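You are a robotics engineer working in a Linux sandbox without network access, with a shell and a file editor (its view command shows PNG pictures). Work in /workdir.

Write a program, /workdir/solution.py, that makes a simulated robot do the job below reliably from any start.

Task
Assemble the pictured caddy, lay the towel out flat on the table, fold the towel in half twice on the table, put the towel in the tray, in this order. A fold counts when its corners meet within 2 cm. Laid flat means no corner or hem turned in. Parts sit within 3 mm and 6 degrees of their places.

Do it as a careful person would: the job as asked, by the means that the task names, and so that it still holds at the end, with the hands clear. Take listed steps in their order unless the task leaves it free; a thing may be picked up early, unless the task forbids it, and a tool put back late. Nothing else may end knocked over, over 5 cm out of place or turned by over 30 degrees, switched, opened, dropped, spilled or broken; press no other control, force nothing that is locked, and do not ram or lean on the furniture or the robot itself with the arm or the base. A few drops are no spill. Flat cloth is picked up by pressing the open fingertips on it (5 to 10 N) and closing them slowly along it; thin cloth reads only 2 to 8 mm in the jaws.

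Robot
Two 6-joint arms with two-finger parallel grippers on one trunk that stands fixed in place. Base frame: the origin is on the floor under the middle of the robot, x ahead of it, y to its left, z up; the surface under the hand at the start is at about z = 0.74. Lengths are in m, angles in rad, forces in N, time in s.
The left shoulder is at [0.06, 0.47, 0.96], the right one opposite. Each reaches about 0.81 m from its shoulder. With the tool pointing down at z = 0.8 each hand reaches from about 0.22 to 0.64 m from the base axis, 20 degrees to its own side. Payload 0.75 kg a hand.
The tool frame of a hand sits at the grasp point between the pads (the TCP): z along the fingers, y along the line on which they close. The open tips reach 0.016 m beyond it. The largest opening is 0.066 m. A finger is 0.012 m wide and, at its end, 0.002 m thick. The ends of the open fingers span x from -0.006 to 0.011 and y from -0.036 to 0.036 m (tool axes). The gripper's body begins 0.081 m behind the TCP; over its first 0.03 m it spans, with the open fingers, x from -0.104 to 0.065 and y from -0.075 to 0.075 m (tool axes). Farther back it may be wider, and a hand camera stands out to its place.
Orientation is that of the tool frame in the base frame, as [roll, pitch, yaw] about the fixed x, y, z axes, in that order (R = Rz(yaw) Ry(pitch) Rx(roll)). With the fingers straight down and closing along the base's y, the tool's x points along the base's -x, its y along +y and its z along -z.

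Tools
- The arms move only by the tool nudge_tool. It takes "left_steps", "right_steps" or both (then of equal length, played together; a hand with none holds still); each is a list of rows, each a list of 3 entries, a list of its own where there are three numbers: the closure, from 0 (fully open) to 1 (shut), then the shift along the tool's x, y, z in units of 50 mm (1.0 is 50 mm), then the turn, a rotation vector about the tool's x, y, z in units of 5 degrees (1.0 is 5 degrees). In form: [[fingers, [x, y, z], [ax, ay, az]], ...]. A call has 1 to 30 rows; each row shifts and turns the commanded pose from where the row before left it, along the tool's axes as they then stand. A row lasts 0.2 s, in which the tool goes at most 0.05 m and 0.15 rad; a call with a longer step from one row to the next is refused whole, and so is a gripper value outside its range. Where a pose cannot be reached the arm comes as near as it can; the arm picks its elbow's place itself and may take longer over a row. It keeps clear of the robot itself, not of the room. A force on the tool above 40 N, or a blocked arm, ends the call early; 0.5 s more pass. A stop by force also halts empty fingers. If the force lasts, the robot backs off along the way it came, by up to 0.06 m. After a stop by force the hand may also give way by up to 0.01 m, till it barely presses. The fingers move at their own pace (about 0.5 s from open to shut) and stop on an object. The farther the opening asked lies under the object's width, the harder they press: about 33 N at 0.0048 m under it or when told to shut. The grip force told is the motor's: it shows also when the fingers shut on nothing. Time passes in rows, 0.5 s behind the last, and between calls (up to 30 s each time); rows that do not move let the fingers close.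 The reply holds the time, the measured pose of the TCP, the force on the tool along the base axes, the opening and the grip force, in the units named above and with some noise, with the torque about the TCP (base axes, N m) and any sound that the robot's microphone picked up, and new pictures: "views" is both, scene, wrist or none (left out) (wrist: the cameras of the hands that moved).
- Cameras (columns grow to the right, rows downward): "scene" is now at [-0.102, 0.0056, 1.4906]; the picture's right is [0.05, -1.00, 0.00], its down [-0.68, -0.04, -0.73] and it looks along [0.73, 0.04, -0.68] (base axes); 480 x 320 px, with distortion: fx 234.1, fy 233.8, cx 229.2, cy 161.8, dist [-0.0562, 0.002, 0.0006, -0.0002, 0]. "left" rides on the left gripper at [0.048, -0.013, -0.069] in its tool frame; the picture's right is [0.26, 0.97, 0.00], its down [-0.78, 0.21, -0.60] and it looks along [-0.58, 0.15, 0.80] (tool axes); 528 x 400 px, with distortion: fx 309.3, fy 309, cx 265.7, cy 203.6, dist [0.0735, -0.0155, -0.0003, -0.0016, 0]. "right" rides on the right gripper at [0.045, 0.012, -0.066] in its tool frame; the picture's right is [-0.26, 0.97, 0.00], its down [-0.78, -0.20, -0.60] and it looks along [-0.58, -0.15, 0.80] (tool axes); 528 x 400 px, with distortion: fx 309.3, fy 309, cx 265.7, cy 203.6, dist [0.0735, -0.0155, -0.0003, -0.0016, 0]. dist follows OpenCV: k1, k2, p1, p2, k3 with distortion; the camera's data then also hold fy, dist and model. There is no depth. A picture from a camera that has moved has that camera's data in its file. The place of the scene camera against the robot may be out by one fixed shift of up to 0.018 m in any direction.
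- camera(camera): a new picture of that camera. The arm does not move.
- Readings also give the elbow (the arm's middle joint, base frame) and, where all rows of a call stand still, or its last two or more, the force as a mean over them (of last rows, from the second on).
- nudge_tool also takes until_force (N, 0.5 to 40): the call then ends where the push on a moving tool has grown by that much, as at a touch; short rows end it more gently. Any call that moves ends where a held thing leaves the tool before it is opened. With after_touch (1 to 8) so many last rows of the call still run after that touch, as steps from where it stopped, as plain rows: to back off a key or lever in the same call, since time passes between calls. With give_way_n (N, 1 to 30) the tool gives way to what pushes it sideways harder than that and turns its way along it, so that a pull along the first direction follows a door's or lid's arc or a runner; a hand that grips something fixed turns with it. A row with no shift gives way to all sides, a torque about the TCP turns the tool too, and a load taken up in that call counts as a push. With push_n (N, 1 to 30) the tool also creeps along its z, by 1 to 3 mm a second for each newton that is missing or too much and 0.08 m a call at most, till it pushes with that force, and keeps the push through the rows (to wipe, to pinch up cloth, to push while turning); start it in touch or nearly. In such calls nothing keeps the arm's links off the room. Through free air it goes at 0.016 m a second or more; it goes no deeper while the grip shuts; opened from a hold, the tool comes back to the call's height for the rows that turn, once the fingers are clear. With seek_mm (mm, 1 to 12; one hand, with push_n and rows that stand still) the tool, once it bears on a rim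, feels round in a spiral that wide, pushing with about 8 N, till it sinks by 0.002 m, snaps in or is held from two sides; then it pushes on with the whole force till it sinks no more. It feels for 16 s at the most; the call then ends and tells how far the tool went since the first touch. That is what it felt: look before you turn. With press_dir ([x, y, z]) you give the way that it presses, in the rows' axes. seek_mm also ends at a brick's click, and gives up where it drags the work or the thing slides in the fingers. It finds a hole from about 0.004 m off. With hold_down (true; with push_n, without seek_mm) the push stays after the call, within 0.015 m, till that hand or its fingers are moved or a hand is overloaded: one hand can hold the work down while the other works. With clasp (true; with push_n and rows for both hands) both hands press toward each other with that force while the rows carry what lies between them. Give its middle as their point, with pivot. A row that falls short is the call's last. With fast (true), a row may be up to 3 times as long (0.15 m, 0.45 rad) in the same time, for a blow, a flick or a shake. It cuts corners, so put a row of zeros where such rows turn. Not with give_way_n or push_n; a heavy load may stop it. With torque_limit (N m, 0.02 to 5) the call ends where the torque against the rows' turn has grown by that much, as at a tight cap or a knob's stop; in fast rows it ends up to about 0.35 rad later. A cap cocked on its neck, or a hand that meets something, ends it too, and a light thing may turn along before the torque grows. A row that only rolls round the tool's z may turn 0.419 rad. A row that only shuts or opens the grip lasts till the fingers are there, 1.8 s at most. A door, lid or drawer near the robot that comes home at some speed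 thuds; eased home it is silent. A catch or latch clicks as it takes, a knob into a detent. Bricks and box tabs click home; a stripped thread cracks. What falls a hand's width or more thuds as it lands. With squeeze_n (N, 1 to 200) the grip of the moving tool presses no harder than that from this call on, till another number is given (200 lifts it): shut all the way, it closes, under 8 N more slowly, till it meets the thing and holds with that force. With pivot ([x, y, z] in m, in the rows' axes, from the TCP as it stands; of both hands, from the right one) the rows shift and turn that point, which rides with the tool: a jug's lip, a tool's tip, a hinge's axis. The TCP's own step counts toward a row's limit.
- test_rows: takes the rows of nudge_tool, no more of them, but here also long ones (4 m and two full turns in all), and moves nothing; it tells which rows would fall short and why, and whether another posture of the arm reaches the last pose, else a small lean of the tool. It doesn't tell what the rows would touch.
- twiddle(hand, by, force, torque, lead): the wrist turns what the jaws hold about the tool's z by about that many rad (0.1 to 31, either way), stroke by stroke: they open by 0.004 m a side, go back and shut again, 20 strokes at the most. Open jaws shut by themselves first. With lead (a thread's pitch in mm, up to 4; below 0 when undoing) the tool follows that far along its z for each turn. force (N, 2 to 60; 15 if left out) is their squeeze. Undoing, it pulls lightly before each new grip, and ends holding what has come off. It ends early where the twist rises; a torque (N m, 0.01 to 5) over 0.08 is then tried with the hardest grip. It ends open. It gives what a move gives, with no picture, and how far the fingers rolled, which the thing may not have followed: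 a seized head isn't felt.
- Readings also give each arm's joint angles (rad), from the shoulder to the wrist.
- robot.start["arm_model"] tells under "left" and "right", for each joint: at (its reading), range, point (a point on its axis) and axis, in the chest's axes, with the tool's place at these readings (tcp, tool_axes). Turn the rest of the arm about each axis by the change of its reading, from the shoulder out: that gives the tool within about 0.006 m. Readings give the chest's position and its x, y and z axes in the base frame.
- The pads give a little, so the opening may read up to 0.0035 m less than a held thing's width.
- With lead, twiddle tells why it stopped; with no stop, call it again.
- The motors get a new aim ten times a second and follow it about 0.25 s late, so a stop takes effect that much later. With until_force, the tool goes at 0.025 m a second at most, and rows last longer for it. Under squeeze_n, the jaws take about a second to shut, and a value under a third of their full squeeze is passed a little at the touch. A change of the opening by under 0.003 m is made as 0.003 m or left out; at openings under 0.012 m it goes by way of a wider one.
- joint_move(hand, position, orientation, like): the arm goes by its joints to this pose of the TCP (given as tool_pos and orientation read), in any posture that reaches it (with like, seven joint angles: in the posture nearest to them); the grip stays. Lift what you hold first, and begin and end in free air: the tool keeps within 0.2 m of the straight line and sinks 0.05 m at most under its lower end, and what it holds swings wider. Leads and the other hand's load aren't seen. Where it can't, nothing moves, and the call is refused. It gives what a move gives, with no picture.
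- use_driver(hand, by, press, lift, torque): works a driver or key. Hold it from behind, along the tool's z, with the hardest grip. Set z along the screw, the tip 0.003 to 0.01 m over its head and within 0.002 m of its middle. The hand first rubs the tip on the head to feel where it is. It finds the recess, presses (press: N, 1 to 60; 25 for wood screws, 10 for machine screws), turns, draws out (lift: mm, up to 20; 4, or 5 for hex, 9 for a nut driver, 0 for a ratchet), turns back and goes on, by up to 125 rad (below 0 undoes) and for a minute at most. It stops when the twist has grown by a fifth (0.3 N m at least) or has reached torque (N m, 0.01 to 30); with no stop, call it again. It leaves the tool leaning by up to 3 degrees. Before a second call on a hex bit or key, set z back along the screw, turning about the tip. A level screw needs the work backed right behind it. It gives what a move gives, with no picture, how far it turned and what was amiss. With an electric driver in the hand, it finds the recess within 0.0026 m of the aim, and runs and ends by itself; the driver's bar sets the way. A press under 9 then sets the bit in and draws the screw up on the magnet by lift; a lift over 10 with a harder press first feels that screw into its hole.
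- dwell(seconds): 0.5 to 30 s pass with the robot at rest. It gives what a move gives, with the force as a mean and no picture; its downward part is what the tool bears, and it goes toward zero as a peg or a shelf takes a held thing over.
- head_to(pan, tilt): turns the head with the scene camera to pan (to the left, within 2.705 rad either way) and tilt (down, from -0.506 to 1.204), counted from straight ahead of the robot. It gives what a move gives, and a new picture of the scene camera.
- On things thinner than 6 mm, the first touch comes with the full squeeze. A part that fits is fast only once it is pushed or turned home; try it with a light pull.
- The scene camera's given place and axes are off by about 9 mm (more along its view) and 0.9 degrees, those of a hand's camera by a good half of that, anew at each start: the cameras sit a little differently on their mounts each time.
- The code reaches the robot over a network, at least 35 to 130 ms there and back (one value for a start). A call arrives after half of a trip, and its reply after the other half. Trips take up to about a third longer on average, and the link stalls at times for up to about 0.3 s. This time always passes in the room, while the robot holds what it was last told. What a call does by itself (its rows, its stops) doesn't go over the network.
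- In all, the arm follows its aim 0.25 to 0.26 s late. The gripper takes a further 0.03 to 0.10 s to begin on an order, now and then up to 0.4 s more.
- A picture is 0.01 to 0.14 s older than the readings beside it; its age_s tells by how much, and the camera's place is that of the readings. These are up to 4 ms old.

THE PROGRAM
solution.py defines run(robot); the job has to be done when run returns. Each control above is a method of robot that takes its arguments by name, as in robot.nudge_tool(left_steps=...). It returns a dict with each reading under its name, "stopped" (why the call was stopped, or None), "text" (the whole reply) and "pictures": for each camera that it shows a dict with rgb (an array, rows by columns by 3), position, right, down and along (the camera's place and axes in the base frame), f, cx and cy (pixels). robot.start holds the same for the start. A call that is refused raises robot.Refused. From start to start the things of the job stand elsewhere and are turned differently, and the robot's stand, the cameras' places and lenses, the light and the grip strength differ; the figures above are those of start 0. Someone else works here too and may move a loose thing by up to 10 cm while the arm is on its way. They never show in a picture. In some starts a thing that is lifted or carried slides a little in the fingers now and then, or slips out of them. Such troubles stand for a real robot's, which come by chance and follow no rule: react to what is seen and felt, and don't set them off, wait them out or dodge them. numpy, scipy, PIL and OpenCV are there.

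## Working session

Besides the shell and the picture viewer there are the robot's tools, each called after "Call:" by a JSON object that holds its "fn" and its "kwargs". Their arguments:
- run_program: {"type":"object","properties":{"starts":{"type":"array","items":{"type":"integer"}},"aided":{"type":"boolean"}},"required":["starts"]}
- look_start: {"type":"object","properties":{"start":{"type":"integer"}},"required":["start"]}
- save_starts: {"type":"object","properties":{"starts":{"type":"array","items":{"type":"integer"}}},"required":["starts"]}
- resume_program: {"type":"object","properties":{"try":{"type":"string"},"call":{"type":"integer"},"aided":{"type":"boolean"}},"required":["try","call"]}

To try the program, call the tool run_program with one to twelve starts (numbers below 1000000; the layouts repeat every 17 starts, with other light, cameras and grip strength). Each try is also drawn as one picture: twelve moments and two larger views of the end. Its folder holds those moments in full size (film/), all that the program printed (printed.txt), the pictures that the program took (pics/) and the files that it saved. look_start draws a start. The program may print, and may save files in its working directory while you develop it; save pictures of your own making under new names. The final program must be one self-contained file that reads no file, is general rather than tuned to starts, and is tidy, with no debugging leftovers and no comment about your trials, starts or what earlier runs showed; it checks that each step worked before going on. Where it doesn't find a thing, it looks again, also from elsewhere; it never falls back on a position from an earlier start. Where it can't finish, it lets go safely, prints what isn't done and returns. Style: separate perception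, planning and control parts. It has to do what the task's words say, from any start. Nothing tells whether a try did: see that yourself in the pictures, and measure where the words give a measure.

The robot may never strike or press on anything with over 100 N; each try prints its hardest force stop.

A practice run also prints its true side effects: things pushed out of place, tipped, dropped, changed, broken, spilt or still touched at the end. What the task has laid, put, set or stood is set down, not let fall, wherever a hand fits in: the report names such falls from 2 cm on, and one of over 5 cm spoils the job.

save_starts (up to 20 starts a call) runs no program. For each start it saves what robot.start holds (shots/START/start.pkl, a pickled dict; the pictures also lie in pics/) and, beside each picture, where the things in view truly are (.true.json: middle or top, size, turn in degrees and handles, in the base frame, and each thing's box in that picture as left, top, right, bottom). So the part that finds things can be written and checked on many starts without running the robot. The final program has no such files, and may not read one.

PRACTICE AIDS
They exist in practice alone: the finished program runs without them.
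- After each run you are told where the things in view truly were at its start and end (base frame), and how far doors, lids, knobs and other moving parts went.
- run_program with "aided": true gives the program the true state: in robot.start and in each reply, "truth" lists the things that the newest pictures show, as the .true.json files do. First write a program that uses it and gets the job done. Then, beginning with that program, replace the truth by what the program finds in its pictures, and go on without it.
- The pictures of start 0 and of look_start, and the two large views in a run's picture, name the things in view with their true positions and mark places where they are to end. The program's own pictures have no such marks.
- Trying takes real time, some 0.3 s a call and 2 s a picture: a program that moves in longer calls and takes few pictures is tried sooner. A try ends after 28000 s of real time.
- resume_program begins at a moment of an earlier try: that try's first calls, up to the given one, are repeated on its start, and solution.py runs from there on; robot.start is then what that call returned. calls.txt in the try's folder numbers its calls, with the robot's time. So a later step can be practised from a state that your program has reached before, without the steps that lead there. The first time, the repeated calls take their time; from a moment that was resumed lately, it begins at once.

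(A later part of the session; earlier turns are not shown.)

```bash
cd /workdir; cat src/54_towel*
```

```text
# ======================================================================================
# The task: the towel
# ======================================================================================

ATTEMPTS = 5   # the most times that the towel is laid flat
ROUNDS = 30    # and the most moves that are spent on it each time
CREEP = 1.09   # how much farther than the cloth the fingers go that slide it
FLAP = 0.024   # how much of two edges stands up between the fingers
HANG = 0.31    # how far the towel hangs down from a long hem
TIP_BITES = (SMALL_BITE, WIDE_BITE, WIDE_BITE, PLEAT)  # in the order in which they are tried
HEM_BITES = (WIDE_BITE, WIDE_BITE, SMALL_BITE, PLEAT)

# The yaws of the left and the right hand on a hem, by the way that their cameras face. A hand is
# slimmer on its camera's side: it can lean farther that way, and come nearer to the other hand.
OUTWARD, RIGHTWARD = (-np.pi / 2, np.pi / 2), (np.pi / 2, np.pi / 2)


def apart(span, facing):
    """How far each hand leans away from the other if their fingers are this near to each other."""
    lean = float(np.clip(10 * (0.195 - span), 0, 0.55))
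    return lean * (facing == OUTWARD), lean


class TowelHands:
    """The ways in which the two hands look at the towel, take it, carry it and let it go."""

    def __init__(self, place):
        self.place, self.rig = place, place.rig
        self.arms = self.left, self.right = place.rig.left, place.rig.right
        self.lane = Lane(place.near_edge, place.left_edge, place.tray)
        self.facing = OUTWARD

    @property
    def span(self):
        return length(self.left.tips - self.right.tips)

    def outline(self):
        return Outline([self.rig.look()], self.lane.chart, self.place)

    def survey(self):
        """Takes the arms out of the way and looks at the towel and the tray."""
        self.place.rest(*self.arms)
        view = self.rig.look()
        self.place.follow_tray(view)
        self.lane = Lane(self.place.near_edge, self.place.left_edge, self.place.tray)
        return Outline([view], self.lane.chart, self.place)

    def close_up(self, view, place):
        return Outline([view], Chart(place - 0.12, place + 0.12, 0.001), self.place)

    def look_closely(self, poses):
        """Outlines that some hands see from just behind their poses."""
        motions = [arm.plan().swing(backed_off(arm.model, tool, 0.12), 0.25, opening=OPENING) for arm, tool in poses.items()]
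        return [self.close_up(view, fingertips(tool)) for view, tool in zip(self.rig.play(*motions, look=True), poses.values())]

    def look_down(self, arm, places):
        """Close views of some places on the table."""
        views = []
        for place in places:
            joints = viewing(arm.model, arm.camera.pose(), point(place, TABLE), arm.joints)
            views += self.rig.play(arm.plan().swing(joints, 0.25, opening=OPENING), look=True)
        return views

    def edge_pinch(self, arm, outline, inner, inward, swerve, bite, **limits):
        """The pose for a bite at the cloth's edge, on a line through a place on the cloth that heads into it."""
        options = []
        for cost, way in swerves(inward, swerve):
            fingers = outline.border(inner, way) + np.outer([bite.outer, bite.outer + bite.opening], heading(way)[:2])
            if self.place.bare(fingers, 0.018).all():
                options.append((cost, fingers.mean(0), way))
        return pinch_pose(arm.model, options, TABLE + 0.0007, bite.tilt, bite.sweep, **limits)

    def tip_pinch(self, arm, tip, outline, bite=SMALL_BITE):
        return self.edge_pinch(arm, outline, tip.inside(0.024), tip.inward, 1.5, bite)

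    def take_tip(self, arm, tip, outline):
        """Pinches up a tip of the towel."""
        for bite in TIP_BITES:
            outline, = self.look_closely({arm: self.tip_pinch(arm, tip, outline)})
            tip = outline.tip_toward(tip.inward + np.pi, tip.place, 0.05)
            pinch(self.rig, {arm: self.tip_pinch(arm, tip, outline, bite)}, bite)
            if arm.holds:
                return
        raise Failure("a tip of the towel could not be pinched up")

    def side_pinch(self, arm, outline, corners, bite, far=False):
        """The pose for a bite at this arm's end of the near or far side, between its left and its right corner."""
        index, yaw = self.arms.index(arm), bearing(corners[0] - corners[1]) - np.pi / 2
        inner = corners[index] + 0.017 * heading(yaw + np.pi * far)[:2] + bite.insets[index] * unit(corners[1 - index] - corners[index])
        lean = apart(length(corners[0] - corners[1]) - sum(bite.insets) + 0.008, self.facing)[index]
        return self.edge_pinch(arm, outline, inner, yaw + np.pi * far, 0.6, bite, like=yaw + self.facing[index], least_lean=lean or -0.75)

    def slide_corner(self, arm, corner):
        """Slides the near corner that an arm cannot take toward a place where it can."""
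        ahead, across = self.lane.local(corner)
        widest, inward = (self.lane.width - 0.035, -0.035) if arm is self.left else (max(across - 0.03, 0.0), 0.035)
        shift = np.clip([np.clip(ahead, 0.045, 0.07) - ahead, np.clip(across, 0.0, widest) - across], -0.07, 0.07)
        path = [self.lane.at(*([ahead + 0.035, across + inward] + share * shift), 0.003) for share in np.linspace(0, 1, 5)]
        drag(self.rig, {self.left: path}, {self.left: pointing_down(-0.6)})

    def near_side(self, outline, bite):
        """The near corners of the towel, once both can be taken, and the outline that shows them."""
        for _ in range(4):
            corners = Hem(outline, self.lane.yaw).corners
            awkward = [(arm, corner) for arm, corner in zip(self.arms, corners)
                       if self.lane.local(corner)[0] < 0.014 or not feasible(self.side_pinch, arm, outline, corners, bite)]
            if not awkward:
                return corners, outline
            self.slide_corner(*awkward[0])
            outline = self.survey()
        raise Failure("the towel's near side did not come within reach")

    def take_near_side(self, outline, bites, facing=OUTWARD):
        self.facing = facing
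        return self.take_side(*self.near_side(outline, bites[0]), bites)

    def take_side(self, corners, outline, bites, far=False):
        """Pinches up a side of the towel at both its corners, trying the bites in turn. Returns how
        far the corners lay apart, and how far their middle lay to the left of the hands'."""
        outlines, yaw = dict.fromkeys(self.arms, outline), bearing(corners[0] - corners[1]) - np.pi / 2
        corners, outward = corners.copy(), yaw if far else yaw + np.pi
        for bite in bites:
            arms = [arm for arm in self.arms if not arm.holds]
            outlines.update(zip(arms, self.look_closely({arm: self.side_pinch(arm, outlines[arm], corners, bite, far) for arm in arms})))
            for index in map(self.arms.index, arms):
                corners[index] = outlines[self.arms[index]].corner(corners[index], outward, yaw + np.pi * (0.5 - index))
            pinch(self.rig, {arm: self.side_pinch(arm, outlines[arm], corners, bite, far) for arm in arms}, bite)
            missed = [arm for arm in arms if arm.width < bite.thinnest or bite.sweep and left_out(arm.look(), self.place)]
            if not missed:
                side = corners[0] - corners[1]
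                return length(side), (corners.mean(0) - (self.left.tips + self.right.tips)[:2] / 2) @ unit(side)
            smooth_out(self.rig, missed, heading(outward)) if any(arm.holds for arm in missed) else release(self.rig, missed)
        raise Failure("a side of the towel could not be pinched up")

    def along(self, stations, middle, span):
        """Places for both hands at stations (ahead, height) of the lane."""
        return [[self.lane.at(ahead, middle + side * span / 2, height) for side in (1, -1)] for ahead, height in stations]

    def landing(self, pair):
        """The rotations with which the hands set a side down on a pair of places, with level fingertips."""
        yaws, rotations = bearing(pair[0] - pair[1]) - np.pi / 2 + np.array(self.facing), {}
        for arm, place, yaw, lean in zip(self.arms, pair, yaws, apart(length(pair[0] - pair[1]), self.facing)):
            ways = [(cost, place, way) for cost, way in swerves(yaw + np.pi / 2, 0.7)]
            rotations[arm] = pinch_pose(arm.model, ways, place[2], like=yaw, least_lean=lean or -0.75)[:3, :3]
        return rotations

    def carry_both(self, pairs, speed=0.15, given=None, **options):
        """Carries a side of the towel through pairs of places for the left and the right hand. The
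        hands' rotations at some of them may be given, by their index."""
        routes, rotations = dict(zip(self.arms, zip(*pairs))), {}
        for arm, facing, lean in zip(self.arms, self.facing, apart(self.span, self.facing)):
            yaws = [bearing(a - b) - np.pi / 2 + facing for a, b in pairs]
            rotations[arm] = [pointing_down(yaw, lean, yaw) for yaw in yaws]
            for index, both in (given or {}).items():
                rotations[arm][index] = both[arm]
        return carry(self.rig, routes, speed, rotations, **options)

    def set_down(self, pairs, speed, outward):
        """Carries a side of the towel down to the last pair of places and leaves it there."""
        self.carry_both(pairs, speed, {-1: self.landing(pairs[-1])})
        smooth_out(self.rig, self.arms, outward)

    def leaning(self, pair):
        """The rotations with which the hands reach a pair of places."""
        yaw = bearing(pair[0] - pair[1]) - np.pi / 2
        return {arm: arm.model.tool(arm.plan().reach(place, pointing_down(yaw + facing)))[:3, :3]
                for arm, place, facing in zip(self.arms, pair, self.facing)}

    def farthest(self, across, height):
        """How far ahead in the lane the right hand gets."""
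        rotation = pointing_down(self.lane.yaw + np.pi / 2)
        for ahead in np.arange(0.34, 0.1, -0.005):
            joints = reaching(self.right.model, self.lane.at(ahead, across, height), rotation)
            if joints is not None and stretch(joints) < 0.593:
                return ahead
        return 0.1

    def hang(self, taut):
        """Lifts the towel by the hem that is held. Unless that was taut when it was taken, the hands
        part till it is. Returns the span at which to carry it."""
        span = self.span - 0.003 if taut else min(self.span, 0.38)
        above = self.along([(0.12, HANG + 0.04)], TOWEL_LENGTH / 2, span)[0]
        lifted = [point(arm.tips + 0.3 * (place - arm.tips), TABLE + 0.16) for arm, place in zip(self.arms, above)]
        self.carry_both([lifted, above], 0.2)
        widest = self.lane.at(0.12, TOWEL_LENGTH / 2 - span / 2 + TOWEL_LENGTH - 0.03, HANG + 0.04)
        for _ in range(0 if taut else 3):
            with contextlib.suppress(Stopped):
                carry(self.rig, {self.left: [widest]}, 0.025, {self.left: [self.left.tool[:3, :3]]}, until_force=12)
            if self.left.read("ft_force")[1] < -5 or length(self.left.tips - widest) < 0.01:
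                break
        return max(span, self.span - 0.006)

    def lay_down(self, arm):
        """Trails what hangs from one hand onto the lane, so that its tail lies near the robot."""
        stations = ((0.07, 0.2, 0.47), (0.36, 0.26, 0.03)) if arm is self.left else ((0.06, 0.03, 0.55), (0.08, 0.09, 0.05))
        carry(self.rig, {arm: [point(arm.tips, TABLE + stations[0][2])] + [self.lane.at(*station) for station in stations]})
        release(self.rig, [arm], OPENING)

    def withdraw(self, arms):
        """Opens some hands where they are and takes them away."""
        for arm in arms:
            with contextlib.suppress(Failure):
                release(self.rig, [arm], OPENING)
        with contextlib.suppress(Failure):
            self.place.rest(*arms)

    def let_go(self):
        """Lowers whatever the hands hold onto the free table and takes them away."""
        aloft = [arm for arm in self.arms if arm.holds and arm.tips[2] > TABLE + 0.05]
        self.withdraw([arm for arm in self.arms if arm not in aloft and (arm.opening < OPENING or arm.tips[2] < TABLE + 0.1)])
        with contextlib.suppress(Failure):
            if len(aloft) == 2:
                self.carry_both(self.along([(0.08, 0.36), (0.2, 0.04)], min(self.span / 2 + 0.02, 0.22), min(self.span, 0.4)))
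            elif aloft:
                self.lay_down(aloft[0])
        self.withdraw([arm for arm in aloft if arm.opening < OPENING])


class Spreading(TowelHands):
    """Takes the towel from a heap to lying flat, with a long hem near the robot."""

    def fetch(self, outline):
        """Pinches the towel up wherever a hand gets at it, and lays it down in the lane."""
        places = outline.chart.xy[shrunk(outline.mask, 9)][::20]
        places = places[self.place.bare(places, 0.04) | self.place.in_tray(places, 0.04)]
        for arm in self.arms:
            for place in sorted(places, key=lambda place: length(place - arm.model.shoulder[:2, 3]))[:12]:
                ways = [(0, place, way) for way in (0, np.pi / 2)]
                if feasible(pinch_pose, arm.model, ways, level := TABLE + 0.001 + 0.004 * self.place.in_tray(place)):
                    tool = pinch_pose(arm.model, ways, level)
                    self.rig.play(arm.plan().goto(shifted(tool, 0.04 * UP)))
                    pinch(self.rig, {arm: tool}, PLEAT)
                    return self.lay_down(arm)
        raise Failure("the towel is out of reach")

    def free_corner(self, outline):
        """The tip that looks most like a corner of the towel, and the outline that shows it. If
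        the towel is spread out, its near corners are the ones to trust."""
        middle, views = point(outline.contour.mean(0), TABLE), [self.rig.look()]
        with contextlib.suppress(Failure):
            views += self.place.survey(self.left, [middle], middle + [-0.1, -0.05, 0.36], middle + [0.03, 0.08, 0.42], 2)
        outline, spread = Outline(views, self.lane.chart, self.place), outline.area > 0.55 * TOWEL_LENGTH * TOWEL_WIDTH
        tips = sorted(outline.tips(0.04, 2.6), key=lambda tip: abs(tip.angle - np.pi / 2) + 150 * tip.roughness
                      - 15 * length(tip.place - middle[:2]) + 6 * spread * tip.place[0])
        for tip in tips:
            if feasible(self.tip_pinch, self.left, tip, outline):
                return tip, outline
        raise Failure("the towel shows no tip to take it by")

    def trail(self, start, run):
        """Hangs the towel from the left hand and trails it over the table from a place. Returns its
        tail and the outline that shows it."""
        arm, way = self.left, heading(0.25)
        rotation = pointing_down(bearing(way) - np.pi / 2)
        carry(self.rig, {arm: [arm.tips + 0.12 * UP]}, 0.2, {arm: [arm.tool[:3, :3]]})
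        self.rig.play(arm.plan().swing(arm.plan().reach(self.lane.at(0.1, 0.2, 0.58), rotation), 0.25).wait(2))
< truncated lines 257-298 >
...  lack = 0.035 - self.lane.local(outline.tip_toward(self.lane.yaw + np.pi).place)[0]
        if lack > 0.01:
            self.carry_both(self.along([(far, height + 1.3 * lack), (far, height)], middle, span))
            outline = self.outline()
        return outline

    def upper_peak(self, outline):
        """Of the peaks of the doubled towel, the one that no cloth lies on."""
        hands = self.lane.local((self.left.tips + self.right.tips) / 2)
        sharp = outline.tips(0.07, 2.2)
        blunt = [tip for tip in outline.tips(0.14, 2.3) if all(length(tip.place - other.place) > 0.07 for other in sharp)]
        peaks = [tip for tip in sharp + blunt if np.cos(tip.inward - self.lane.yaw) > 0.4
                 and self.lane.local(tip.place)[0] < hands[0] - 0.07 and abs(self.lane.local(tip.place)[1] - hands[1]) < 0.21]
        peaks = sorted(sorted(peaks, key=lambda tip: tip.place[0])[:2], key=lambda tip: -tip.place[1])
        if not peaks:
            raise Failure("the towel did not open along its diagonal")
        return peaks[0 if len(peaks) == 1 or uppermost_peak(outline, *peaks) else 1]

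    def take_long_hem(self):
        """From the diagonal to a long hem: the hand that is nearer to the upper peak lets go and takes that."""
        self.facing = OUTWARD
        self.carry_both([[self.lane.at(0.2, 0.33, 0.4), self.lane.at(0.06, -0.01, 0.26)]], 0.2)
        middle = np.clip(0.25 - self.lane.frame[1, 3], 0.15, 0.2)
        for shift in (0.0, 0.04):
            outline = self.lay_diagonal(middle - shift)
            hem = Hem(outline, self.lane.yaw)
            if hem.length > 0.42 and self.lane.local(hem.corners.mean(0))[0] < 0.13:
                return
            peak = self.upper_peak(outline)
            arm = min(self.arms, key=lambda arm: length(arm.tips[:2] - peak.place))
            if feasible(self.tip_pinch, arm, peak, outline):
                ahead, across = self.lane.local(arm.tips)
                carry(self.rig, {arm: [self.lane.at(ahead - 0.04, np.clip(across, 0.0, 0.41), 0.03)]})
                release(self.rig, [arm])
                return self.take_tip(arm, peak, outline)
        raise Failure("the towel's upper peak did not come within reach")

    def turn_hem_in(self, span):
        """Lays the hanging towel down so that its free hem lies near the robot."""
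        middle = TOWEL_LENGTH / 2
        far = min(0.26, self.farthest(middle - span / 2, 0.05))
        self.carry_both(self.along([(0.04, HANG + 0.06)], middle, span), 0.2)
        self.carry_both(self.along([(0.05, HANG + 0.01), (0.13, 0.25), (far, 0.14), (far, 0.05)], middle, span))
        release(self.rig, self.arms)

    def fling_flat(self, span):
        """Swings the hanging towel out, lands its free hem far away and draws it flat toward the robot."""
        middle, height = TOWEL_LENGTH / 2, HANG + 0.03
        end = min(0.325, *(self.farthest(middle - span / 2, height + rise) for rise in (0.03, -0.17)))
        stroke = self.along([(end - 0.23, height), (end - 0.13, height)] + [(end, height + rise) for rise in (0, 0.03, -0.05, -0.17)], middle, span)
        leaning = {0: self.leaning(stroke[1])}
        self.carry_both(stroke[:1], 0.12, leaning)
        self.carry_both(stroke, given=leaning, rows=(4, 1, 1, 1, 1, 1), fast=True)
        self.set_down(self.along([(0.095, 0.035), (0.07, 0.005)], middle, span), 0.17, -heading(self.lane.yaw))

    def lay_flat(self, anew=False):
        """Works on the towel till it lies flat; returns its outline. A fling smooths all but the hem
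        that is held, so a faulty near hem is first turned away from the robot."""
        moves, mishaps = [], 0
        for _ in range(ROUNDS):
            try:
                outline = self.survey()
                if outline.area > 0.9 * TOWEL_LENGTH * TOWEL_WIDTH and Sheet(outline).flat:
                    return outline
                hem = Hem(outline, self.lane.yaw)
                spread = outline.area > (0.33 if hem.neat else 0.45) * TOWEL_LENGTH * TOWEL_WIDTH and 0.36 < hem.length < 0.51
                stuck = moves.count("turn") >= (2 if hem.length < 0.43 else 3) and not hem.neat or len(moves) == 7
                if mishaps % 4 == 3 or self.place.in_tray(outline.contour).mean() > 0.3:
                    self.fetch(outline)
                elif anew or not spread or mishaps > 1 or stuck:
                    anew, moves = False, []
                    self.take_diagonal(*self.free_corner(outline))
                    self.take_long_hem()
                    self.turn_hem_in(self.hang(False))
                else:
                    moves.append("fling" if hem.neat and moves[-2:] != ["fling"] * 2 else "turn")
                    self.take_near_side(outline, HEM_BITES)
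                    (self.fling_flat if moves[-1] == "fling" else self.turn_hem_in)(self.hang(hem.neat))
                mishaps = 0
            except Failure as failure:
                report(failure)
                self.let_go()
                mishaps += 1
        raise Failure("the towel could not be laid flat")


class Folding(TowelHands):
    """Folds the flat towel twice and puts it in the tray."""

    def holds_on(self, corners, shift, span, depth):
        """Places for both hands, so far ahead of a side, that bring the corners which they hold onto its corners."""
        across = unit(corners[0] - corners[1])
        return corners.mean(0) + np.outer([span / 2 - shift, -span / 2 - shift], across) + depth * np.array([across[1], -across[0]])

    def fold_sheet(self, sheet):
        """Lifts the towel by its near hem, trails half of it onto the table and lays the other half
        back on that. This way the hem comes to lie just as it was taken."""
        _, shift = self.take_near_side(sheet.outline, [PLEAT] * 3)
        middle, span, depth = TOWEL_LENGTH / 2, self.hang(True), PLEAT.outer + PLEAT.opening
        hang = TOWEL_WIDTH - depth
        self.carry_both(self.along([(0.01, hang + 0.04)], middle, span), 0.2)
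        self.carry_both(self.along([(0.02, hang + 0.005), (0.1, hang - 0.055), (0.235, hang - 0.16)], middle, span))
        outline = self.outline()
        corners = np.array([outline.corner(corner, self.lane.yaw + np.pi, self.lane.yaw + side * np.pi / 2)
                            for corner, side in zip(Hem(outline, self.lane.yaw).corners, (1, -1))])
        pairs = [[point(place, TABLE + height) for place in self.holds_on(corners, shift, span, depth + ahead)]
                 for ahead, height in ((0.065, 0.09), (0.01, 0.045), (-0.008, 0.022), (0.0, 0.006))]
        self.carry_both(pairs, 0.1, dict.fromkeys((-2, -1), self.landing(pairs[-1])))
        unpinch(self.rig, self.arms, -heading(self.lane.yaw), PLEAT.opening)

    def fold_strip(self, sheet):
        """Lays the near end on the far one. Lifting the near end first draws the far one to where
        the right hand reaches it."""
        width, shift = self.take_near_side(sheet.outline, [TWO_EDGES] * 3, RIGHTWARD)
        half, middle, span = TOWEL_LENGTH / 2, self.lane.local((self.left.tips + self.right.tips) / 2)[1], self.span - 0.002
        far = min(0.035 + half, self.farthest(middle - span / 2 + 0.01, 0.007))
        hands, lift = far - half - 0.02, 1.4 * half - FLAP
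        self.carry_both(self.along([(hands, 0.4 * lift)], middle, span))
        for _ in range(4):
            self.carry_both(self.along([(hands, lift), (hands, half - 0.04), (far - 0.12, 0.075)], middle, span))
            views = self.carry_both(self.along([(far - 0.085, 0.04)], middle, span), 0.12, look=True)
            guesses = np.array(self.along([(far, 0)], middle + shift, width)[0])[:, :2]
            if pairs := self.fold_end(views, guesses, shift, span):
                return self.set_down(pairs, 0.1, unit(np.cross(pairs[-1][0] - pairs[-1][1], UP)))
            lift, middle = lift + 0.02, max(middle - 0.015, width / 2 - 0.015)
        raise Failure("the towel's far end did not come within reach")

    def fold_end(self, views, guesses, shift, span):
        """The last pairs of places of a fold, from what the hands see ahead of them; None if they are not within reach."""
        outlines = []
        for view, arm in zip(views, self.arms):
            with contextlib.suppress(Failure):
                outlines.append(Outline([view], Chart(arm.tips + [0.025, -0.16, 0], arm.tips + [0.17, 0.16, 0], 0.001), self.place))
        with contextlib.suppress(Failure):
            corners = far_corners(outlines, guesses, self.lane.yaw)
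            *pairs, wiped = [[point(place, TABLE + height) for place in self.holds_on(corners, shift, span, ahead - FLAP)]
                             for ahead, height in ((-0.025, 0.03), (0.0, 0.01), (0.6 * WIPE, 0.01))]
            if self.landing(pairs[-1]) and self.landing(wiped):
                return pairs
        return None

    def turn_round(self, sheet, spots, goal, angle, rotations):
        """Turns the towel on the table by an angle, with the hands pressed on two spots of it, counted
        from its middle along and across its longer sides. The right hand goes straight to its goal."""
        start = point(sheet.corners.mean(0), TABLE) + rot_z(sheet.axis) @ point(spots[1], 0)
        shares = np.linspace(0, 1, 6 + round(12 * abs(angle)))
        rights = [start + share * (goal - start) + 0.004 * UP for share in shares]
        levers = [rot_z(sheet.axis + share * angle) @ point(np.subtract(*spots), 0) for share in shares]
        drag(self.rig, {self.left: np.add(rights, levers), self.right: rights}, dict(zip(self.arms, rotations)))

    def turn_strip(self, sheet):
        """Turns the once folded towel lengthwise. It ends as far ahead as the left hand can take
        its far end, and as far left as the right hand can fold it."""
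        border = next((across for across in np.arange(0.16, 0.0, -0.01) if self.farthest(across + 0.04, 0.007) > 0.255), 0.0)
        spots, rotation = ([0.155, 0.025], [-0.19, -0.035]), pointing_down(-0.6)
        for _ in range(3):
            angle = CREEP * (self.lane.yaw - sheet.axis)
            for ahead in np.arange(0.09, 0.04, -0.005):
                goal = self.lane.at(ahead, border + 0.047)
                joints = reaching(self.left.model, goal + rot_z(sheet.axis + angle) @ point(np.subtract(*spots), 0), rotation)
                if joints is not None and stretch(joints) < 0.59:
                    break
            self.turn_round(sheet, spots, goal, angle, (rotation, pointing_down(1.3)))
            sheet = Sheet(self.survey())
            near = np.array([self.lane.local(corner) for corner in sheet.corners[:2]])
            if sheet.outline.area < 0.42 * TOWEL_LENGTH * TOWEL_WIDTH:
                raise Failure("the folded towel has crumpled")
            if abs(sheet.axis - self.lane.yaw) < 0.11 and near[:, 0].min() > 0.016 and abs(near[1, 1] - border) < 0.03:
                break
        return sheet

    def move_tray(self, goal):
        """Slides the tray to a place. The right hand grips its left wall in line with its middle."""
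        for _ in range(2):
            tray, shift = self.place.tray, goal - self.place.tray.place
            if length(shift) < 0.02:
                return
            along = np.clip(0.12 * np.tan(tray.yaw + np.pi / 2 - bearing(shift)), -0.09, 0.09)
            wall, rotation = apply(tray.pose(), [along, TRAY_SIZE[1] / 2 - 0.0015, 0.016]), pointing_down(tray.yaw)
            self.rig.play(self.right.plan().swing(self.right.plan().reach(wall + 0.05 * UP, rotation), 0.25, opening=0.026).carry(wall, 4, rotation))
            self.rig.grip([self.right], 0.0, 2)
            with contextlib.suppress(Failure):
                carry(self.rig, {self.right: [self.right.tips + shift]}, 0.06, {self.right: [rotation]})
            release(self.rig, [self.right], 0.018)
            self.survey()

    def over_tray(self, stations, span):
        """Places for both hands at stations (ahead, height) of the tray."""
        return [apply(self.place.tray.pose(), [[ahead, 0.008 + side * span / 2, height] for side in (1, -1)]) for ahead, height in stations]

    def handy_place(self):
        """The nearest place for the tray at which the left hand can lay the towel in it."""
        self.facing, tray = OUTWARD, self.place.tray.place
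        pair, spare = self.over_tray([(0.075, 0.012)], 0.112)[0], max(self.lane.local(tray)[0] - TRAY_SIZE[0] / 2 - 0.015, 0)
        shifts = [np.array([-min(0.6 * step, spare), step, 0]) for step in np.arange(0, 0.22, 0.01)]
        return tray + next((shift for shift in shifts if feasible(self.landing, pair + shift)), shifts[-1])

    def put_in_tray(self, sheet):
        """Lifts the folded towel by its open far end and trails it into the tray."""
        self.facing = OUTWARD
        self.take_side(sheet.corners[[3, 2]], sheet.outline, [THICK_PLEAT] * 3, far=True)
        span, hang = self.span - 0.002, TOWEL_LENGTH / 2 - THICK_PLEAT.outer - THICK_PLEAT.opening
        ahead, middle = self.lane.local((self.left.tips + self.right.tips) / 2)
        self.carry_both(self.along([(ahead - 0.015, 0.07), (ahead - 0.09, hang + 0.06)], middle, span), 0.1)
        self.carry_both(self.over_tray([(-0.12, hang + 0.06)], span), 0.1)
        *pairs, opened = self.over_tray([(-0.11, hang + 0.015), (-0.04, hang - 0.045), (0.055, 0.04), (0.045, 0.014), (0.072, 0.012)], span)
        self.carry_both(pairs, 0.1, dict.fromkeys((-2, -1), self.landing(opened)))
        unpinch(self.rig, self.arms, self.place.tray.pose()[:3, 0], THICK_PLEAT.opening)

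    def advance(self, sheet, step, size):
        """Makes a step till the towel lies with a new size, as long as it keeps its old one otherwise."""
        for _ in range(3):
            try:
                step(sheet)
            except Failure as failure:
                report(failure)
                self.let_go()
            before, sheet = sheet, Sheet(self.survey())
            if sheet.measures(*size):
                return sheet
            if not sheet.measures(*before.sides[:2]):
                break
        raise Failure("the towel does not lie as it should")

    def fold_twice(self, outline):
        """Returns the sheet of the folded towel."""
        long, short = TOWEL_LENGTH, TOWEL_WIDTH / 2
        sheet = self.turn_strip(self.advance(Sheet(outline), self.fold_sheet, (long, short)))
        return self.advance(sheet, self.fold_strip, (short, long / 2))

    def stow(self, sheet):
        """Puts the folded towel in the tray, which is slid nearer for that if need be, and back again."""
        home = self.place.tray.place
        try:
            self.move_tray(self.handy_place())
            self.put_in_tray(sheet)
        except Failure as failure:
            report(failure)
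            self.let_go()
        self.survey()
        self.move_tray(home)
        if not self.place.in_tray(self.survey().contour, -0.005).all():
            raise Failure("the towel does not lie in the tray")
```

```bash
cd /workdir; cat src/42_cloth* src/60_run* src/32_lane*
```

```text
# ======================================================================================
# Control: handling cloth
# ======================================================================================

PINCH_FORCE = 7.0
WIPE = 0.025            # how far the fingers wipe over an edge that they let go of
FRICTION_READING = 4.5  # what the joints' friction adds to the reading of a downward push

# How a pinch at an edge is made: the opening, how far the outer finger stands on the cloth, the tilt that
# lowers that finger, the way that the hand goes as it shuts, the least that the jaws then read, and how
# far from the left and the right end of a side the hands take it.
Bite = collections.namedtuple("Bite", "opening outer tilt sweep thinnest insets")
SMALL_BITE = Bite(0.03, -0.006, 0.08, 0.0, 0.001, (0.03, 0.03))
WIDE_BITE = Bite(0.038, -0.006, 0.06, 0.0, 0.001, (0.03, 0.03))
PLEAT = Bite(0.04, 0.018, 0.0, 0.0, 0.001, (0.035, 0.035))
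TWO_EDGES = Bite(0.032, -0.006, 0.1, 0.02, 0.0019, (0.028, 0.015))
THICK_PLEAT = Bite(0.056, 0.018, 0.0, 0.0, 0.004, (0.028, 0.025))


def bear(rig, motions, force):
    """Ends the motions of some arms with each bearing on what it stands on with a force."""
    motions = [motion.wait(1, press=force + 3).wait(1) for motion in motions]
    for _ in range(4):
        rig.play(*motions)
        readings = {motion.arm: motion.arm.read("mean force") for motion in motions}
        missing = {arm: force + FRICTION_READING - push[2] for arm, push in readings.items() if length(push) < 20}
        motions = [arm.plan().wait(1, press=arm.press + 0.7 * lack).wait(1) for arm, lack in missing.items() if lack > 1.5]
        if not motions:
            return


def press_down(rig, poses, opening, force=PINCH_FORCE):
    """Sets the fingers of some arms down at their poses."""
    bear(rig, [arm.plan().line(shifted(tool, 0.025 * UP), opening=opening).line(shifted(tool, 0.002 * UP), 0.04)
               for arm, tool in poses.items()], force)


def sweeping(arm, tool, opening, press):
    """A motion that shuts the fingers of a tilted hand so that the higher one stays where it presses
    on the cloth, while the lower one sweeps over the table and turns the edge up against it."""
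    side, tilt = np.sign(tool[2, 1]), abs(tool[2, 1])
    arm.opening = width = arm.width
    start, motion = arm.tool, arm.plan().wait(1, press=press)
    pivot, axis = apply(start, [0, side * width / 2, FINGER_TIP]), unit(np.cross(side * tool[:3, 1], UP))
    rotation = start[:3, :3]
    for gap in np.linspace(width, 0, int(width / 0.004) + 2)[1:]:
        more = tilt * opening * (1 / max(gap, opening / SCOOP) - 1 / max(width, opening / SCOOP))
        steeper, same = (pose(each, pivot - each @ [0, side * gap / 2, FINGER_TIP]) for each in (turn(more * axis) @ start[:3, :3], rotation))
        motion.line(reached := steeper if usable(arm.model, steeper) else same, rows=1, opening=gap)
        rotation = reached[:3, :3]
    return motion


def pinch(rig, poses, bite):
    """Presses the open fingers of some arms down astride an edge of the cloth, shuts them slowly
    and eases off. Cloth that slides on the fingers meanwhile ends a call, which is then taken up again."""
    opening, sweep = bite.opening, bite.sweep
    press_down(rig, poses, opening)
    presses = {arm: arm.press for arm in poses}
    for _ in range(4 if sweep else 0):
        with contextlib.suppress(Stopped):
            if sweeps := [sweeping(arm, tool, opening, presses[arm]) for arm, tool in poses.items() if arm.width > 0.012]:
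                rig.play(*sweeps)
            break
    rig.grip(list(poses), 0.0, 1 if sweep else 4)
    lifted = {arm: shifted(arm.tool, 0.012 * UP) for arm in poses}
    for _ in range(2):
        with contextlib.suppress(Stopped):
            return rig.play(*[arm.plan().wait(1, press=0).line(tool, 0.06) for arm, tool in lifted.items()])


def carry(rig, routes, speed=0.15, rotations=None, rows=None, **options):
    """Takes the fingertips of some arms through their routes' places, in step. `rotations` lists
    for an arm the tool's rotation at each place, and `rows` the length of each leg. Fails if cloth
    is lost on the way."""
    motions, holding = [arm.plan() for arm in routes], [arm for arm in routes if arm.holds]
    for leg, places in enumerate(zip(*routes.values())):
        wanted = [rotations[arm][leg] if rotations else pointing_down(upright_yaw(arm.tool)) for arm in routes]
        seconds = max(max(length(place - fingertips(motion.tool)) / speed, motion.turn_to(place, rotation) / 0.7)
                      for motion, place, rotation in zip(motions, places, wanted))
        for motion, place, rotation in zip(motions, places, wanted):
            motion.carry(place, rows[leg] if rows else int(seconds / ROW_TIME) + 1, rotation)
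    views = rig.play(*motions, **options)
    if not all(arm.holds for arm in holding):
        raise Failure("the towel slipped out of the fingers")
    return views


def release(rig, arms, opening=0.03):
    """Opens the fingers and draws them up."""
    rig.grip(arms, opening, 1)
    shift_hands(rig, arms, 0.06 * UP)


def shift_hands(rig, arms, shift, speed=0.15):
    carry(rig, {arm: [arm.tips + shift] for arm in arms}, speed, {arm: [arm.tool[:3, :3]] for arm in arms})


def wiping(arm, way):
    """A motion that wipes by some way just above what the fingers stand on, and leaves it."""
    end, rotation = arm.tips + way + 0.002 * UP, arm.tool[:3, :3]
    return arm.plan().carry(end, 3, rotation).wait(2).carry(end + 0.05 * UP, 2, rotation)


def smooth_out(rig, arms, outward):
    """Lets go of an edge so that the fingers lay down what has stood up between them."""
    rig.grip(arms, 0.012 + max(arm.width for arm in arms), 1)
    motions = [next((wiping(arm, way * outward) for way in (WIPE, 0.018, 0.01) if feasible(wiping, arm, way * outward)),
                    arm.plan().carry(arm.tips + 0.05 * UP, 2, arm.tool[:3, :3])) for arm in arms]
    with contextlib.suppress(Stopped):
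        rig.play(*motions)
    rig.grip(arms, OPENING, 1)


def unpinch(rig, arms, outward, opening):
    """Undoes the pleats that some hands hold: they bear on them, and each outer finger draws its foot away."""
    with contextlib.suppress(Failure):
        bear(rig, [arm.plan() for arm in arms], 3.0)
        motions = []
        for arm in arms:
            arm.opening, way = arm.width, arm.tool[:3, 1] * np.sign(arm.tool[:3, 1] @ outward)
            motions.append(arm.plan().shift(way * (opening - arm.width) / 2, rows=7, opening=opening).wait(1).wait(1, press=0))
        rig.play(*motions)
    release(rig, arms, opening)
    rig.grip(arms, OPENING, 1)


def drag(rig, paths, rotations):
    """Slides cloth over what it lies on, with the shut fingers of some arms pressed on it.
    The paths list a place for each row."""
    starts = {arm: arm.model.tool(arm.plan().reach(path[0], rotations[arm])) for arm, path in paths.items()}
    rig.play(*[arm.plan().goto(shifted(tool, 0.05 * UP), opening=0.0) for arm, tool in starts.items()])
    press_down(rig, starts, 0.0, 4.0)
    motions = []
    for arm, path in paths.items():
        motion, sunk = arm.plan(), arm.tips[2] - path[0][2]
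        for place in path[1:]:
            joints = reaching(arm.model, place + sunk * UP, rotations[arm], motion.steps[-1][0])
            motion.add([motion.steps[-1][0] if joints is None else joints])
        motions.append(motion.wait(1, press=0))
    with contextlib.suppress(Stopped):
        rig.play(*motions)
    release(rig, list(paths), 0.0)
    rig.grip(list(paths), OPENING, 1)
# ======================================================================================
# The whole job
# ======================================================================================

def put_towel_away(place):
    """Lays the towel flat, folds it and puts it in the tray; starts over if it comes undone."""
    spreading, folding = Spreading(place), Folding(place)
    for attempt in range(ATTEMPTS):
        outline = spreading.lay_flat(anew=attempt > 0)
        try:
            return folding.stow(folding.fold_twice(outline))
        except Failure as failure:
            report(failure)
            folding.let_go()
    raise Failure("the towel could not be folded and put in the tray")


def run(robot):
    place = Workplace(Rig(robot))
    try:
        place.calibrate()
        Assembly(place).assemble()
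        put_towel_away(place)
    except Failure as failure:
        print("not done:", failure)
    else:
        print("done")
# ======================================================================================
# Planning: where on the table the towel is worked on
# ======================================================================================

class Lane:
    """The free table left of the tray. Its frame lies on the table's near edge and on the lane's
    right border; places in it are given as (ahead, across, height)."""

    def __init__(self, near_edge, left_edge, tray):
        corner = crossing((near_edge.place[:2], near_edge.pose()[:2, 1]), (left_edge.place[:2], left_edge.pose()[:2, 1]))
        table = pose(rot_z(near_edge.yaw - np.pi), point(corner, TABLE))
        free = -apply(inverse(table) @ tray.pose(), TRAY.solids[0])[:, 1].max()
        self.width = min(free - 0.03, max(0.505, corner[1] - 0.02))
        self.frame = table @ pose(position=(0, -self.width, 0))
        self.yaw = bearing(self.frame[:3, 0])
        self.chart = Chart((corner[0] - 0.04, corner[1] - 0.95), (corner[0] + 0.7, corner[1] + 0.04), 0.002)

    def at(self, ahead, across, height=0.0):
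        return apply(self.frame, [ahead, across, height])

    def local(self, place):
        return apply(inverse(self.frame), point(place, TABLE))[:2]
```

```bash
cd /workdir; sed -n 250,302p src/54_towel*; cat src/24_cloth*
```

```text
    def trail(self, start, run):
        """Hangs the towel from the left hand and trails it over the table from a place. Returns its
        tail and the outline that shows it."""
        arm, way = self.left, heading(0.25)
        rotation = pointing_down(bearing(way) - np.pi / 2)
        carry(self.rig, {arm: [arm.tips + 0.12 * UP]}, 0.2, {arm: [arm.tool[:3, :3]]})
        self.rig.play(arm.plan().swing(arm.plan().reach(self.lane.at(0.1, 0.2, 0.58), rotation), 0.25).wait(2))
        carry(self.rig, {arm: [start + 0.58 * UP]}, 0.12, {arm: [rotation]})
        carry(self.rig, {arm: [start + ahead * way + height * UP for ahead, height in ((0.04, 0.54), (0.19, 0.42), (run, 0.35))]})
        outline = self.outline()
        return outline.tip_toward(bearing(-way)), outline

    def take_tail(self):
        """Takes the tail of the towel with the right hand, unless it hangs too short for the left
        hand to hold a corner. Tells whether it did."""
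        across, run = 0.05, 0.34
        for _ in range(4):
            tail, outline = self.trail(self.lane.at(0.01, across), run)
            if length(tail.place - self.left.tips[:2]) < 0.22:
                return False
            with contextlib.suppress(Failure):
                self.take_tip(self.right, tail, outline)
                return True
            if self.right.tips[2] < TABLE + 0.2:
                self.withdraw([self.right])
            miss = np.clip([0.07, 0.06] - self.lane.local(tail.place), -0.04, 0.06)
            run, across = run + miss[0], across + miss[1]
        raise Failure("the towel's tail did not come within reach")

    def take_diagonal(self, tip, outline):
        """Takes one corner with the left hand and the opposite one with the right. The lowest
        point of a hanging towel is always a corner."""
        for _ in range(3):
            self.take_tip(self.left, tip, outline)
            if self.take_tail():
                return
            self.lay_down(self.left)
            outline = self.survey()
            tip = outline.tip_toward(self.lane.yaw + np.pi)
        raise Failure("no corner of the towel was caught")

    def lay_diagonal(self, middle):
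        """Lays the towel down doubled along its diagonal, so that its other two corners lie out as
        peaks. Returns the outline."""
        span, height = 0.47, 0.09
        far = min(0.28, self.farthest(middle - span / 2, height) - 0.03)
        self.carry_both(self.along([(0.12, 0.3), (0.0, 0.31), (0.1, 0.25), (far - 0.07, 0.17), (far, height)], middle, span))
        outline = self.outline()
        lack = 0.035 - self.lane.local(outline.tip_toward(self.lane.yaw + np.pi).place)[0]
        if lack > 0.01:
            self.carry_both(self.along([(far, height + 1.3 * lack), (far, height)], middle, span))
            outline = self.outline()
        return outline
# ======================================================================================
# Perception: the towel
# ======================================================================================

CLOTH = TABLE + 0.002  # height of flat cloth
TOWEL_LENGTH, TOWEL_WIDTH = 0.468, 0.33


def redness(view):
    """Above 0 on the towel's red checks, however the light is tinted."""
    return view.tones[..., 0] - view.tones[..., 1] * WHITE[0] / WHITE[1] - 0.14


def clothness(view, chart, bare):
    """0 on the wood, 1 on the towel, whose red and white checks are both bluer than the wood.
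    Both levels are taken from where the view shows the bare cells of a chart."""
    blue = view.tones[..., 1] / WHITE[1]
    levels, count = chart.merge([view], [blue], CLOTH)
    seen, checks = bare & (count > 0), shrunk(chart.merge([view], [redness(view)], CLOTH)[0] > 0, 1)
    cloth = levels[seen & ~checks & grown(checks & seen, round(0.008 / chart.cell))]
    cloth = max(np.median(cloth), 0.65) if len(cloth) else 1.0
    wood = levels[seen & (levels < cloth - 0.4)]
    wood = np.median(wood) if len(wood) else cloth - 0.8
    return np.clip((blue - wood) / (cloth - wood), 0, 1)


def fit_line(points):
    """A point on the best line through the points, its direction and their scatter round it."""
    middle = points.mean(0)
    _, spread, axes = np.linalg.svd(points - middle, full_matrices=False)
    return middle, axes[0] * np.sign(axes[0] @ (points[-1] - points[0])), spread[1] / np.sqrt(len(points))


def crossing(first, second):
    """Where two lines, each a point and a direction, meet."""
    steps = np.linalg.lstsq(np.column_stack([first[1], -second[1]]), second[0] - first[0], rcond=None)[0]
    return first[0] + steps[0] * first[1]


class Tip:
    """A point of the towel's outline, with the heading from it into the cloth and the directions
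    of its two flanks."""

    def __init__(self, contour, index, reach):
        sides = [contour[(index + way * np.arange(reach // 6, reach)) % len(contour)] for way in (1, -1)]
        lines = [fit_line(side) for side in sides]
        self.place = contour[index]
        self.bluntness = length(crossing(*lines) - self.place)
        if self.bluntness < 0.006:
            self.place = crossing(*lines)
        self.inward = bearing(lines[0][1] + lines[1][1])
        self.angle = float(np.arccos(np.clip(lines[0][1] @ lines[1][1], -1, 1)))
        self.roughness = max(line[2] for line in lines)

    def inside(self, depth):
        return self.place + depth * heading(self.inward)[:2]


class Outline:
    """The towel's outline on a chart of the table, as far as the views show it."""

    STEP = 0.001  # distance between the points of the contour

    def __init__(self, views, chart, table):
        """`table` tells which places lie on the table, and at which of them it is bare."""
        top, bare = table.covers(chart.xy), table.bare(chart.xy)
        for eye in map(View.eye, views):
            bare &= ~table.in_tray(chart.xy + (eye[:2] - chart.xy) * TRAY_SIZE[2] / (eye[2] - TABLE), -0.004)
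        share, count = chart.merge(views, [clothness(view, chart, bare) for view in views], CLOTH, least=True)
        self.red = chart.merge(views, [redness(view) for view in views], CLOTH)[0]
        self.chart, self.known = chart, (count > 0) & bare
        checks = shrunk(self.red > 0, 1) & top
        red = grown(checks, round(0.054 / chart.cell))
        beyond_sheen = grown(shrunk(share > 0.78, round(0.002 / chart.cell)), round(0.006 / chart.cell))
        cloth = np.where(self.known, red, shrunk(red, round(0.05 / chart.cell))) & top & beyond_sheen & (share > 0.5)
        cloth |= grown(checks, 1) & grown(cloth, round(0.012 / chart.cell)) & top
        found, labels = cv2.connectedComponents(np.uint8(cloth))
        red_areas = np.bincount(labels[self.red > 0], minlength=found + 1)[1:] * chart.cell**2
        if red_areas.max() < 0.0001:
            raise Failure("the towel is not in view")
        self.mask = labels == 1 + red_areas.argmax()
        border = max(cv2.findContours(np.uint8(self.mask), cv2.RETR_EXTERNAL, cv2.CHAIN_APPROX_NONE)[0], key=len)
        border = gaussian_filter1d(np.float32(chart.places(border[:, 0])), 1.0, axis=0, mode="wrap")
        self.area = cv2.contourArea(border)
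        closed = np.vstack([border, border[:1]])
        run = np.r_[0, np.cumsum(np.linalg.norm(np.diff(closed, axis=0), axis=1))]
        self.contour = np.stack([np.interp(np.arange(0, run[-1], self.STEP), run, c) for c in closed.T], -1)
        self.sure = lookup(shrunk(np.pad(self.known, 1), 2)[1:-1, 1:-1], chart.cells(self.contour))

    def tip_at(self, index, reach=0.035):
        return Tip(self.contour, index, round(reach / self.STEP))

    def tips(self, reach=0.035, widest=2.2):
        """The points at which the outline turns outward through less than the angle `widest`."""
        count, steps = len(self.contour), round(reach / self.STEP)
        ahead, behind = (unit(np.roll(self.contour, way * steps * 2 // 3, 0) - self.contour) for way in (-1, 1))
        angles = np.arccos(np.clip((ahead * behind).sum(1), -1, 1))
        convex = lookup(self.mask, self.chart.cells(self.contour + unit(ahead + behind) * reach / 4))
        angles[~convex] = np.pi
        sharpest = angles == minimum_filter1d(angles, steps, mode="wrap")
        sure = minimum_filter1d(self.sure, steps, mode="wrap")
        return [self.tip_at(i, reach) for i in range(count) if sharpest[i] and sure[i] and angles[i] < widest]

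    def tip_toward(self, outward, near=None, within=0.06):
        """The point of the outline that lies farthest along a heading, of those near a place."""
        usable = np.ones(len(self.contour), bool)
        if near is not None:
            usable = self.sure & (np.linalg.norm(self.contour - near[:2], axis=1) < within)
        if not usable.any():
            raise Failure("the towel is not where it was seen")
        return self.tip_at(np.where(usable, self.contour @ heading(outward)[:2], -np.inf).argmax(), 0.04)

    def border(self, inner, inward):
        """Where the line through a place with the heading `inward` comes onto the cloth."""
        places = inner[:2] + np.arange(0.02, -0.07, -self.STEP / 2)[:, None] * heading(inward)[:2]
        covered = np.flatnonzero(lookup(self.mask, self.chart.cells(places)))
        return places[covered[-1]] if len(covered) else inner[:2]

    def edge_points(self, middle, outward, half_length, within=0.035):
        """Points of the edge that faces `outward` and passes near `middle`, over `half_length` to either side."""
        ahead, across = heading(outward)[:2], heading(outward + np.pi / 2)[:2]
        offsets = self.contour - middle[:2]
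        close, points = np.abs(offsets @ ahead) < within, []
        for station in np.arange(-half_length, half_length, 0.003):
            column = np.flatnonzero(close & (np.abs(offsets @ across - station) < 0.0015))
            if len(column) and self.sure[index := column[(offsets[column] @ ahead).argmax()]]:
                points.append(self.contour[index])
        return points

    def corner(self, near, outward, sideways):
        """Where the two edges that face these headings would meet if the corner lay quite flat."""
        first, second = heading(outward)[:2], heading(sideways)[:2]
        tip = self.tip_toward(bearing(first + second), near).place
        with contextlib.suppress(Failure):
            corner = crossing(fit_edge(self.edge_points(tip - 0.05 * second, outward, 0.03)),
                              fit_edge(self.edge_points(tip - 0.045 * first, sideways, 0.025)))
            if length(corner - tip) < 0.025:
                return corner
        return tip

    def stripes(self, region, angle):
        """How clearly the checks in a region run along and across a heading."""
        inner = np.float32(shrunk(self.mask, 3))
        red = self.red - cv2.GaussianBlur(self.red * inner, (0, 0), 10) / (cv2.GaussianBlur(inner, (0, 0), 10) + 1e-3)
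        region, energy = np.float32(region) * inner, 0.0
        for way in (angle, angle + np.pi / 2):
            kernel, step = np.zeros((35, 35), np.float32), np.round(17 * heading(way)[1::-1]).astype(int)
            cv2.line(kernel, 17 - step, 17 + step, 1)
            along, share = (cv2.filter2D(image, -1, kernel / kernel.sum()) for image in (red * region, region))
            energy += (along[share > 0.9]**2).sum() / ((share > 0.9).sum() + 1)
        return energy


def fit_edge(points):
    """The line through most of the points."""
    if len(points := np.array(points)) < 8:
        raise Failure("an edge of the towel is hidden")
    line = fit_line(points)
    for _ in range(3):
        distances = np.abs((points - line[0]) @ [line[1][1], -line[1][0]])
        line = fit_line(points[distances <= max(np.percentile(distances, 70), 0.002)])
    return line


def far_corners(outlines, guesses, yaw):
    """The left and right end of the edge that faces a heading, from outlines that show parts of it.
    One of the ends may be hidden."""
    ahead, width = heading(yaw)[:2], length(guesses[0] - guesses[1])

    def edge(*where):
        return fit_edge([place for outline in outlines for place in outline.edge_points(*where, 0.05)])

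    leftward, spots = unit(guesses[0] - guesses[1]), []
    for side, guess in zip((1, -1), guesses):
        with contextlib.suppress(Failure):
            spots.append(edge(guess - side * 0.045 * leftward, yaw, 0.035))
    if not spots:
        raise Failure("the towel's far side is hidden")
    leftward = unit(spots[0][0] - spots[1][0]) if len(spots) == 2 else unit(leftward + spots[0][1] * np.sign(spots[0][1] @ leftward))
    far_side, middles = (spots[0][0], leftward), []
    for side, guess in zip((1, -1), guesses):
        with contextlib.suppress(Failure):
            beside = edge(crossing(far_side, (guess, ahead)) - 0.04 * ahead, yaw + side * np.pi / 2, 0.028)[0]
            middles.append(far_side[0] + ((beside - far_side[0]) @ leftward - side * width / 2) * leftward)
    if not middles:
        raise Failure("the towel's far corners are hidden")
    return np.mean(middles, 0) + np.outer([1, -1], leftward) * width / 2


def left_out(view, table):
    """Whether a hand's picture shows cloth on the table just behind the finger that is nearer to the robot."""
    tool = view.tool()
    tips, outward, across = fingertips(tool), -np.sign(tool[0, 1]) * unit(tool[:2, 1]), unit(tool[:2, 0])
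    places = [[point(tips[:2] + out * outward + side * across, CLOTH + 0.002) for out in np.arange(0.006, 0.0125, 0.002)]
              for side in np.arange(-0.004, 0.005, 0.002)]
    chart, pixels = Chart(tips - 0.12, tips + 0.12, 0.002), view.project(np.array(places))
    cloth = sample(np.float32(clothness(view, chart, table.bare(chart.xy))), pixels) > 0.5
    return (cloth & lookup(view.clear, pixels)).mean() > 0.35


class Sheet:
    """The towel seen as a quadrangle. Its corners are in the order near left, near right, far
    right, far left; `axis` is the heading of its longer sides, and `flaw` the farthest that the
    outline lies from the quadrangle's sides."""

    def __init__(self, outline):
        contour = outline.contour
        box = cv2.boxPoints(cv2.minAreaRect(np.float32(contour))).astype(float)
        box = np.array(sorted(box, key=lambda corner: (bearing(corner - box.mean(0)) - np.pi / 2) % (2 * np.pi)))
        sides = unit(np.roll(box, -1, 0) - box)
        self.tips = [outline.tip_toward(bearing(outward)) for outward in np.roll(sides, 1, 0) - sides]
        self.corners = np.array([outline.corner(tip.place, bearing(before), bearing(-after))
                                 for tip, before, after in zip(self.tips, np.roll(sides, 1, 0), sides)])
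        self.sides = np.linalg.norm(np.roll(self.corners, -1, 0) - self.corners, axis=1)
        self.yaw = bearing(self.corners[[0, 3]].mean(0) - self.corners[[1, 2]].mean(0)) - np.pi / 2
        self.axis = self.yaw + np.pi / 2 * (self.sides[::2].sum() > self.sides[1::2].sum())
        polygon = np.float32(self.corners * 1000)
        self.flaw = max(abs(cv2.pointPolygonTest(polygon, tuple(p * 1000), True)) for p in contour[::4]) / 1000
        self.outline = outline

    def measures(self, across, ahead, tolerance=0.028):
        """Whether it is a rectangle of about this size."""
        return np.abs(self.sides - [across, ahead] * 2).max() < tolerance and self.flaw < tolerance

    @property
    def flat(self):
        """Whether it is the whole towel, with no corner or hem turned in."""
        return (self.measures(TOWEL_LENGTH, TOWEL_WIDTH, 0.019) and (self.sides > [TOWEL_LENGTH - 0.013, TOWEL_WIDTH - 0.013] * 2).all()
                and all(abs(tip.angle - np.pi / 2) < 0.45 and tip.bluntness < 0.0115 for tip in self.tips))


class Hem:
    """The near side of a towel that is spread out somehow: its left and right corner, and how far
    it strays from a straight line between them."""

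    def __init__(self, outline, yaw):
        self.tips = [outline.tip_toward(yaw + side * 2.4) for side in (1, -1)]
        self.corners = np.array([tip.place for tip in self.tips])
        self.length = length(self.corners[0] - self.corners[1])
        across = unit(self.corners[0] - self.corners[1])
        stations, depths = ((outline.contour - self.corners[1]) @ way for way in (across, [across[1], -across[0]]))
        samples = np.arange(0.015, max(self.length - 0.01, 0.06), 0.01)
        edge = [depths.min(where=np.abs(stations - station) < 0.005, initial=0.5) for station in samples]
        self.waviness = float(np.ptp(edge - np.polyval(np.polyfit(samples, edge, 2), samples)))

    @property
    def neat(self):
        return (abs(self.length - TOWEL_LENGTH) < 0.03 and self.waviness < 0.015
                and all(abs(tip.angle - np.pi / 2) < 0.55 for tip in self.tips))


def uppermost_peak(outline, left, right):
    """Whether of two peaks of a towel that lies doubled along its diagonal the left one belongs
    to the upper layer: where the layers overlap, the checks then run along its hem."""
    way = np.sign(np.cos(left.inward))
    hems = left.inward - way * left.angle / 2, right.inward + way * right.angle / 2
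    notch = crossing((left.place, heading(hems[0])[:2]), (right.place, heading(hems[1])[:2]))
    offsets = outline.chart.xy - notch
    overlap = ((offsets @ heading(hems[0] + way * np.pi / 2)[:2] > 0) & (offsets @ heading(hems[1] - way * np.pi / 2)[:2] > 0)
               & (np.linalg.norm(offsets, axis=2) < 0.16))
    return outline.stripes(overlap, hems[0]) > outline.stripes(overlap, hems[1])
```

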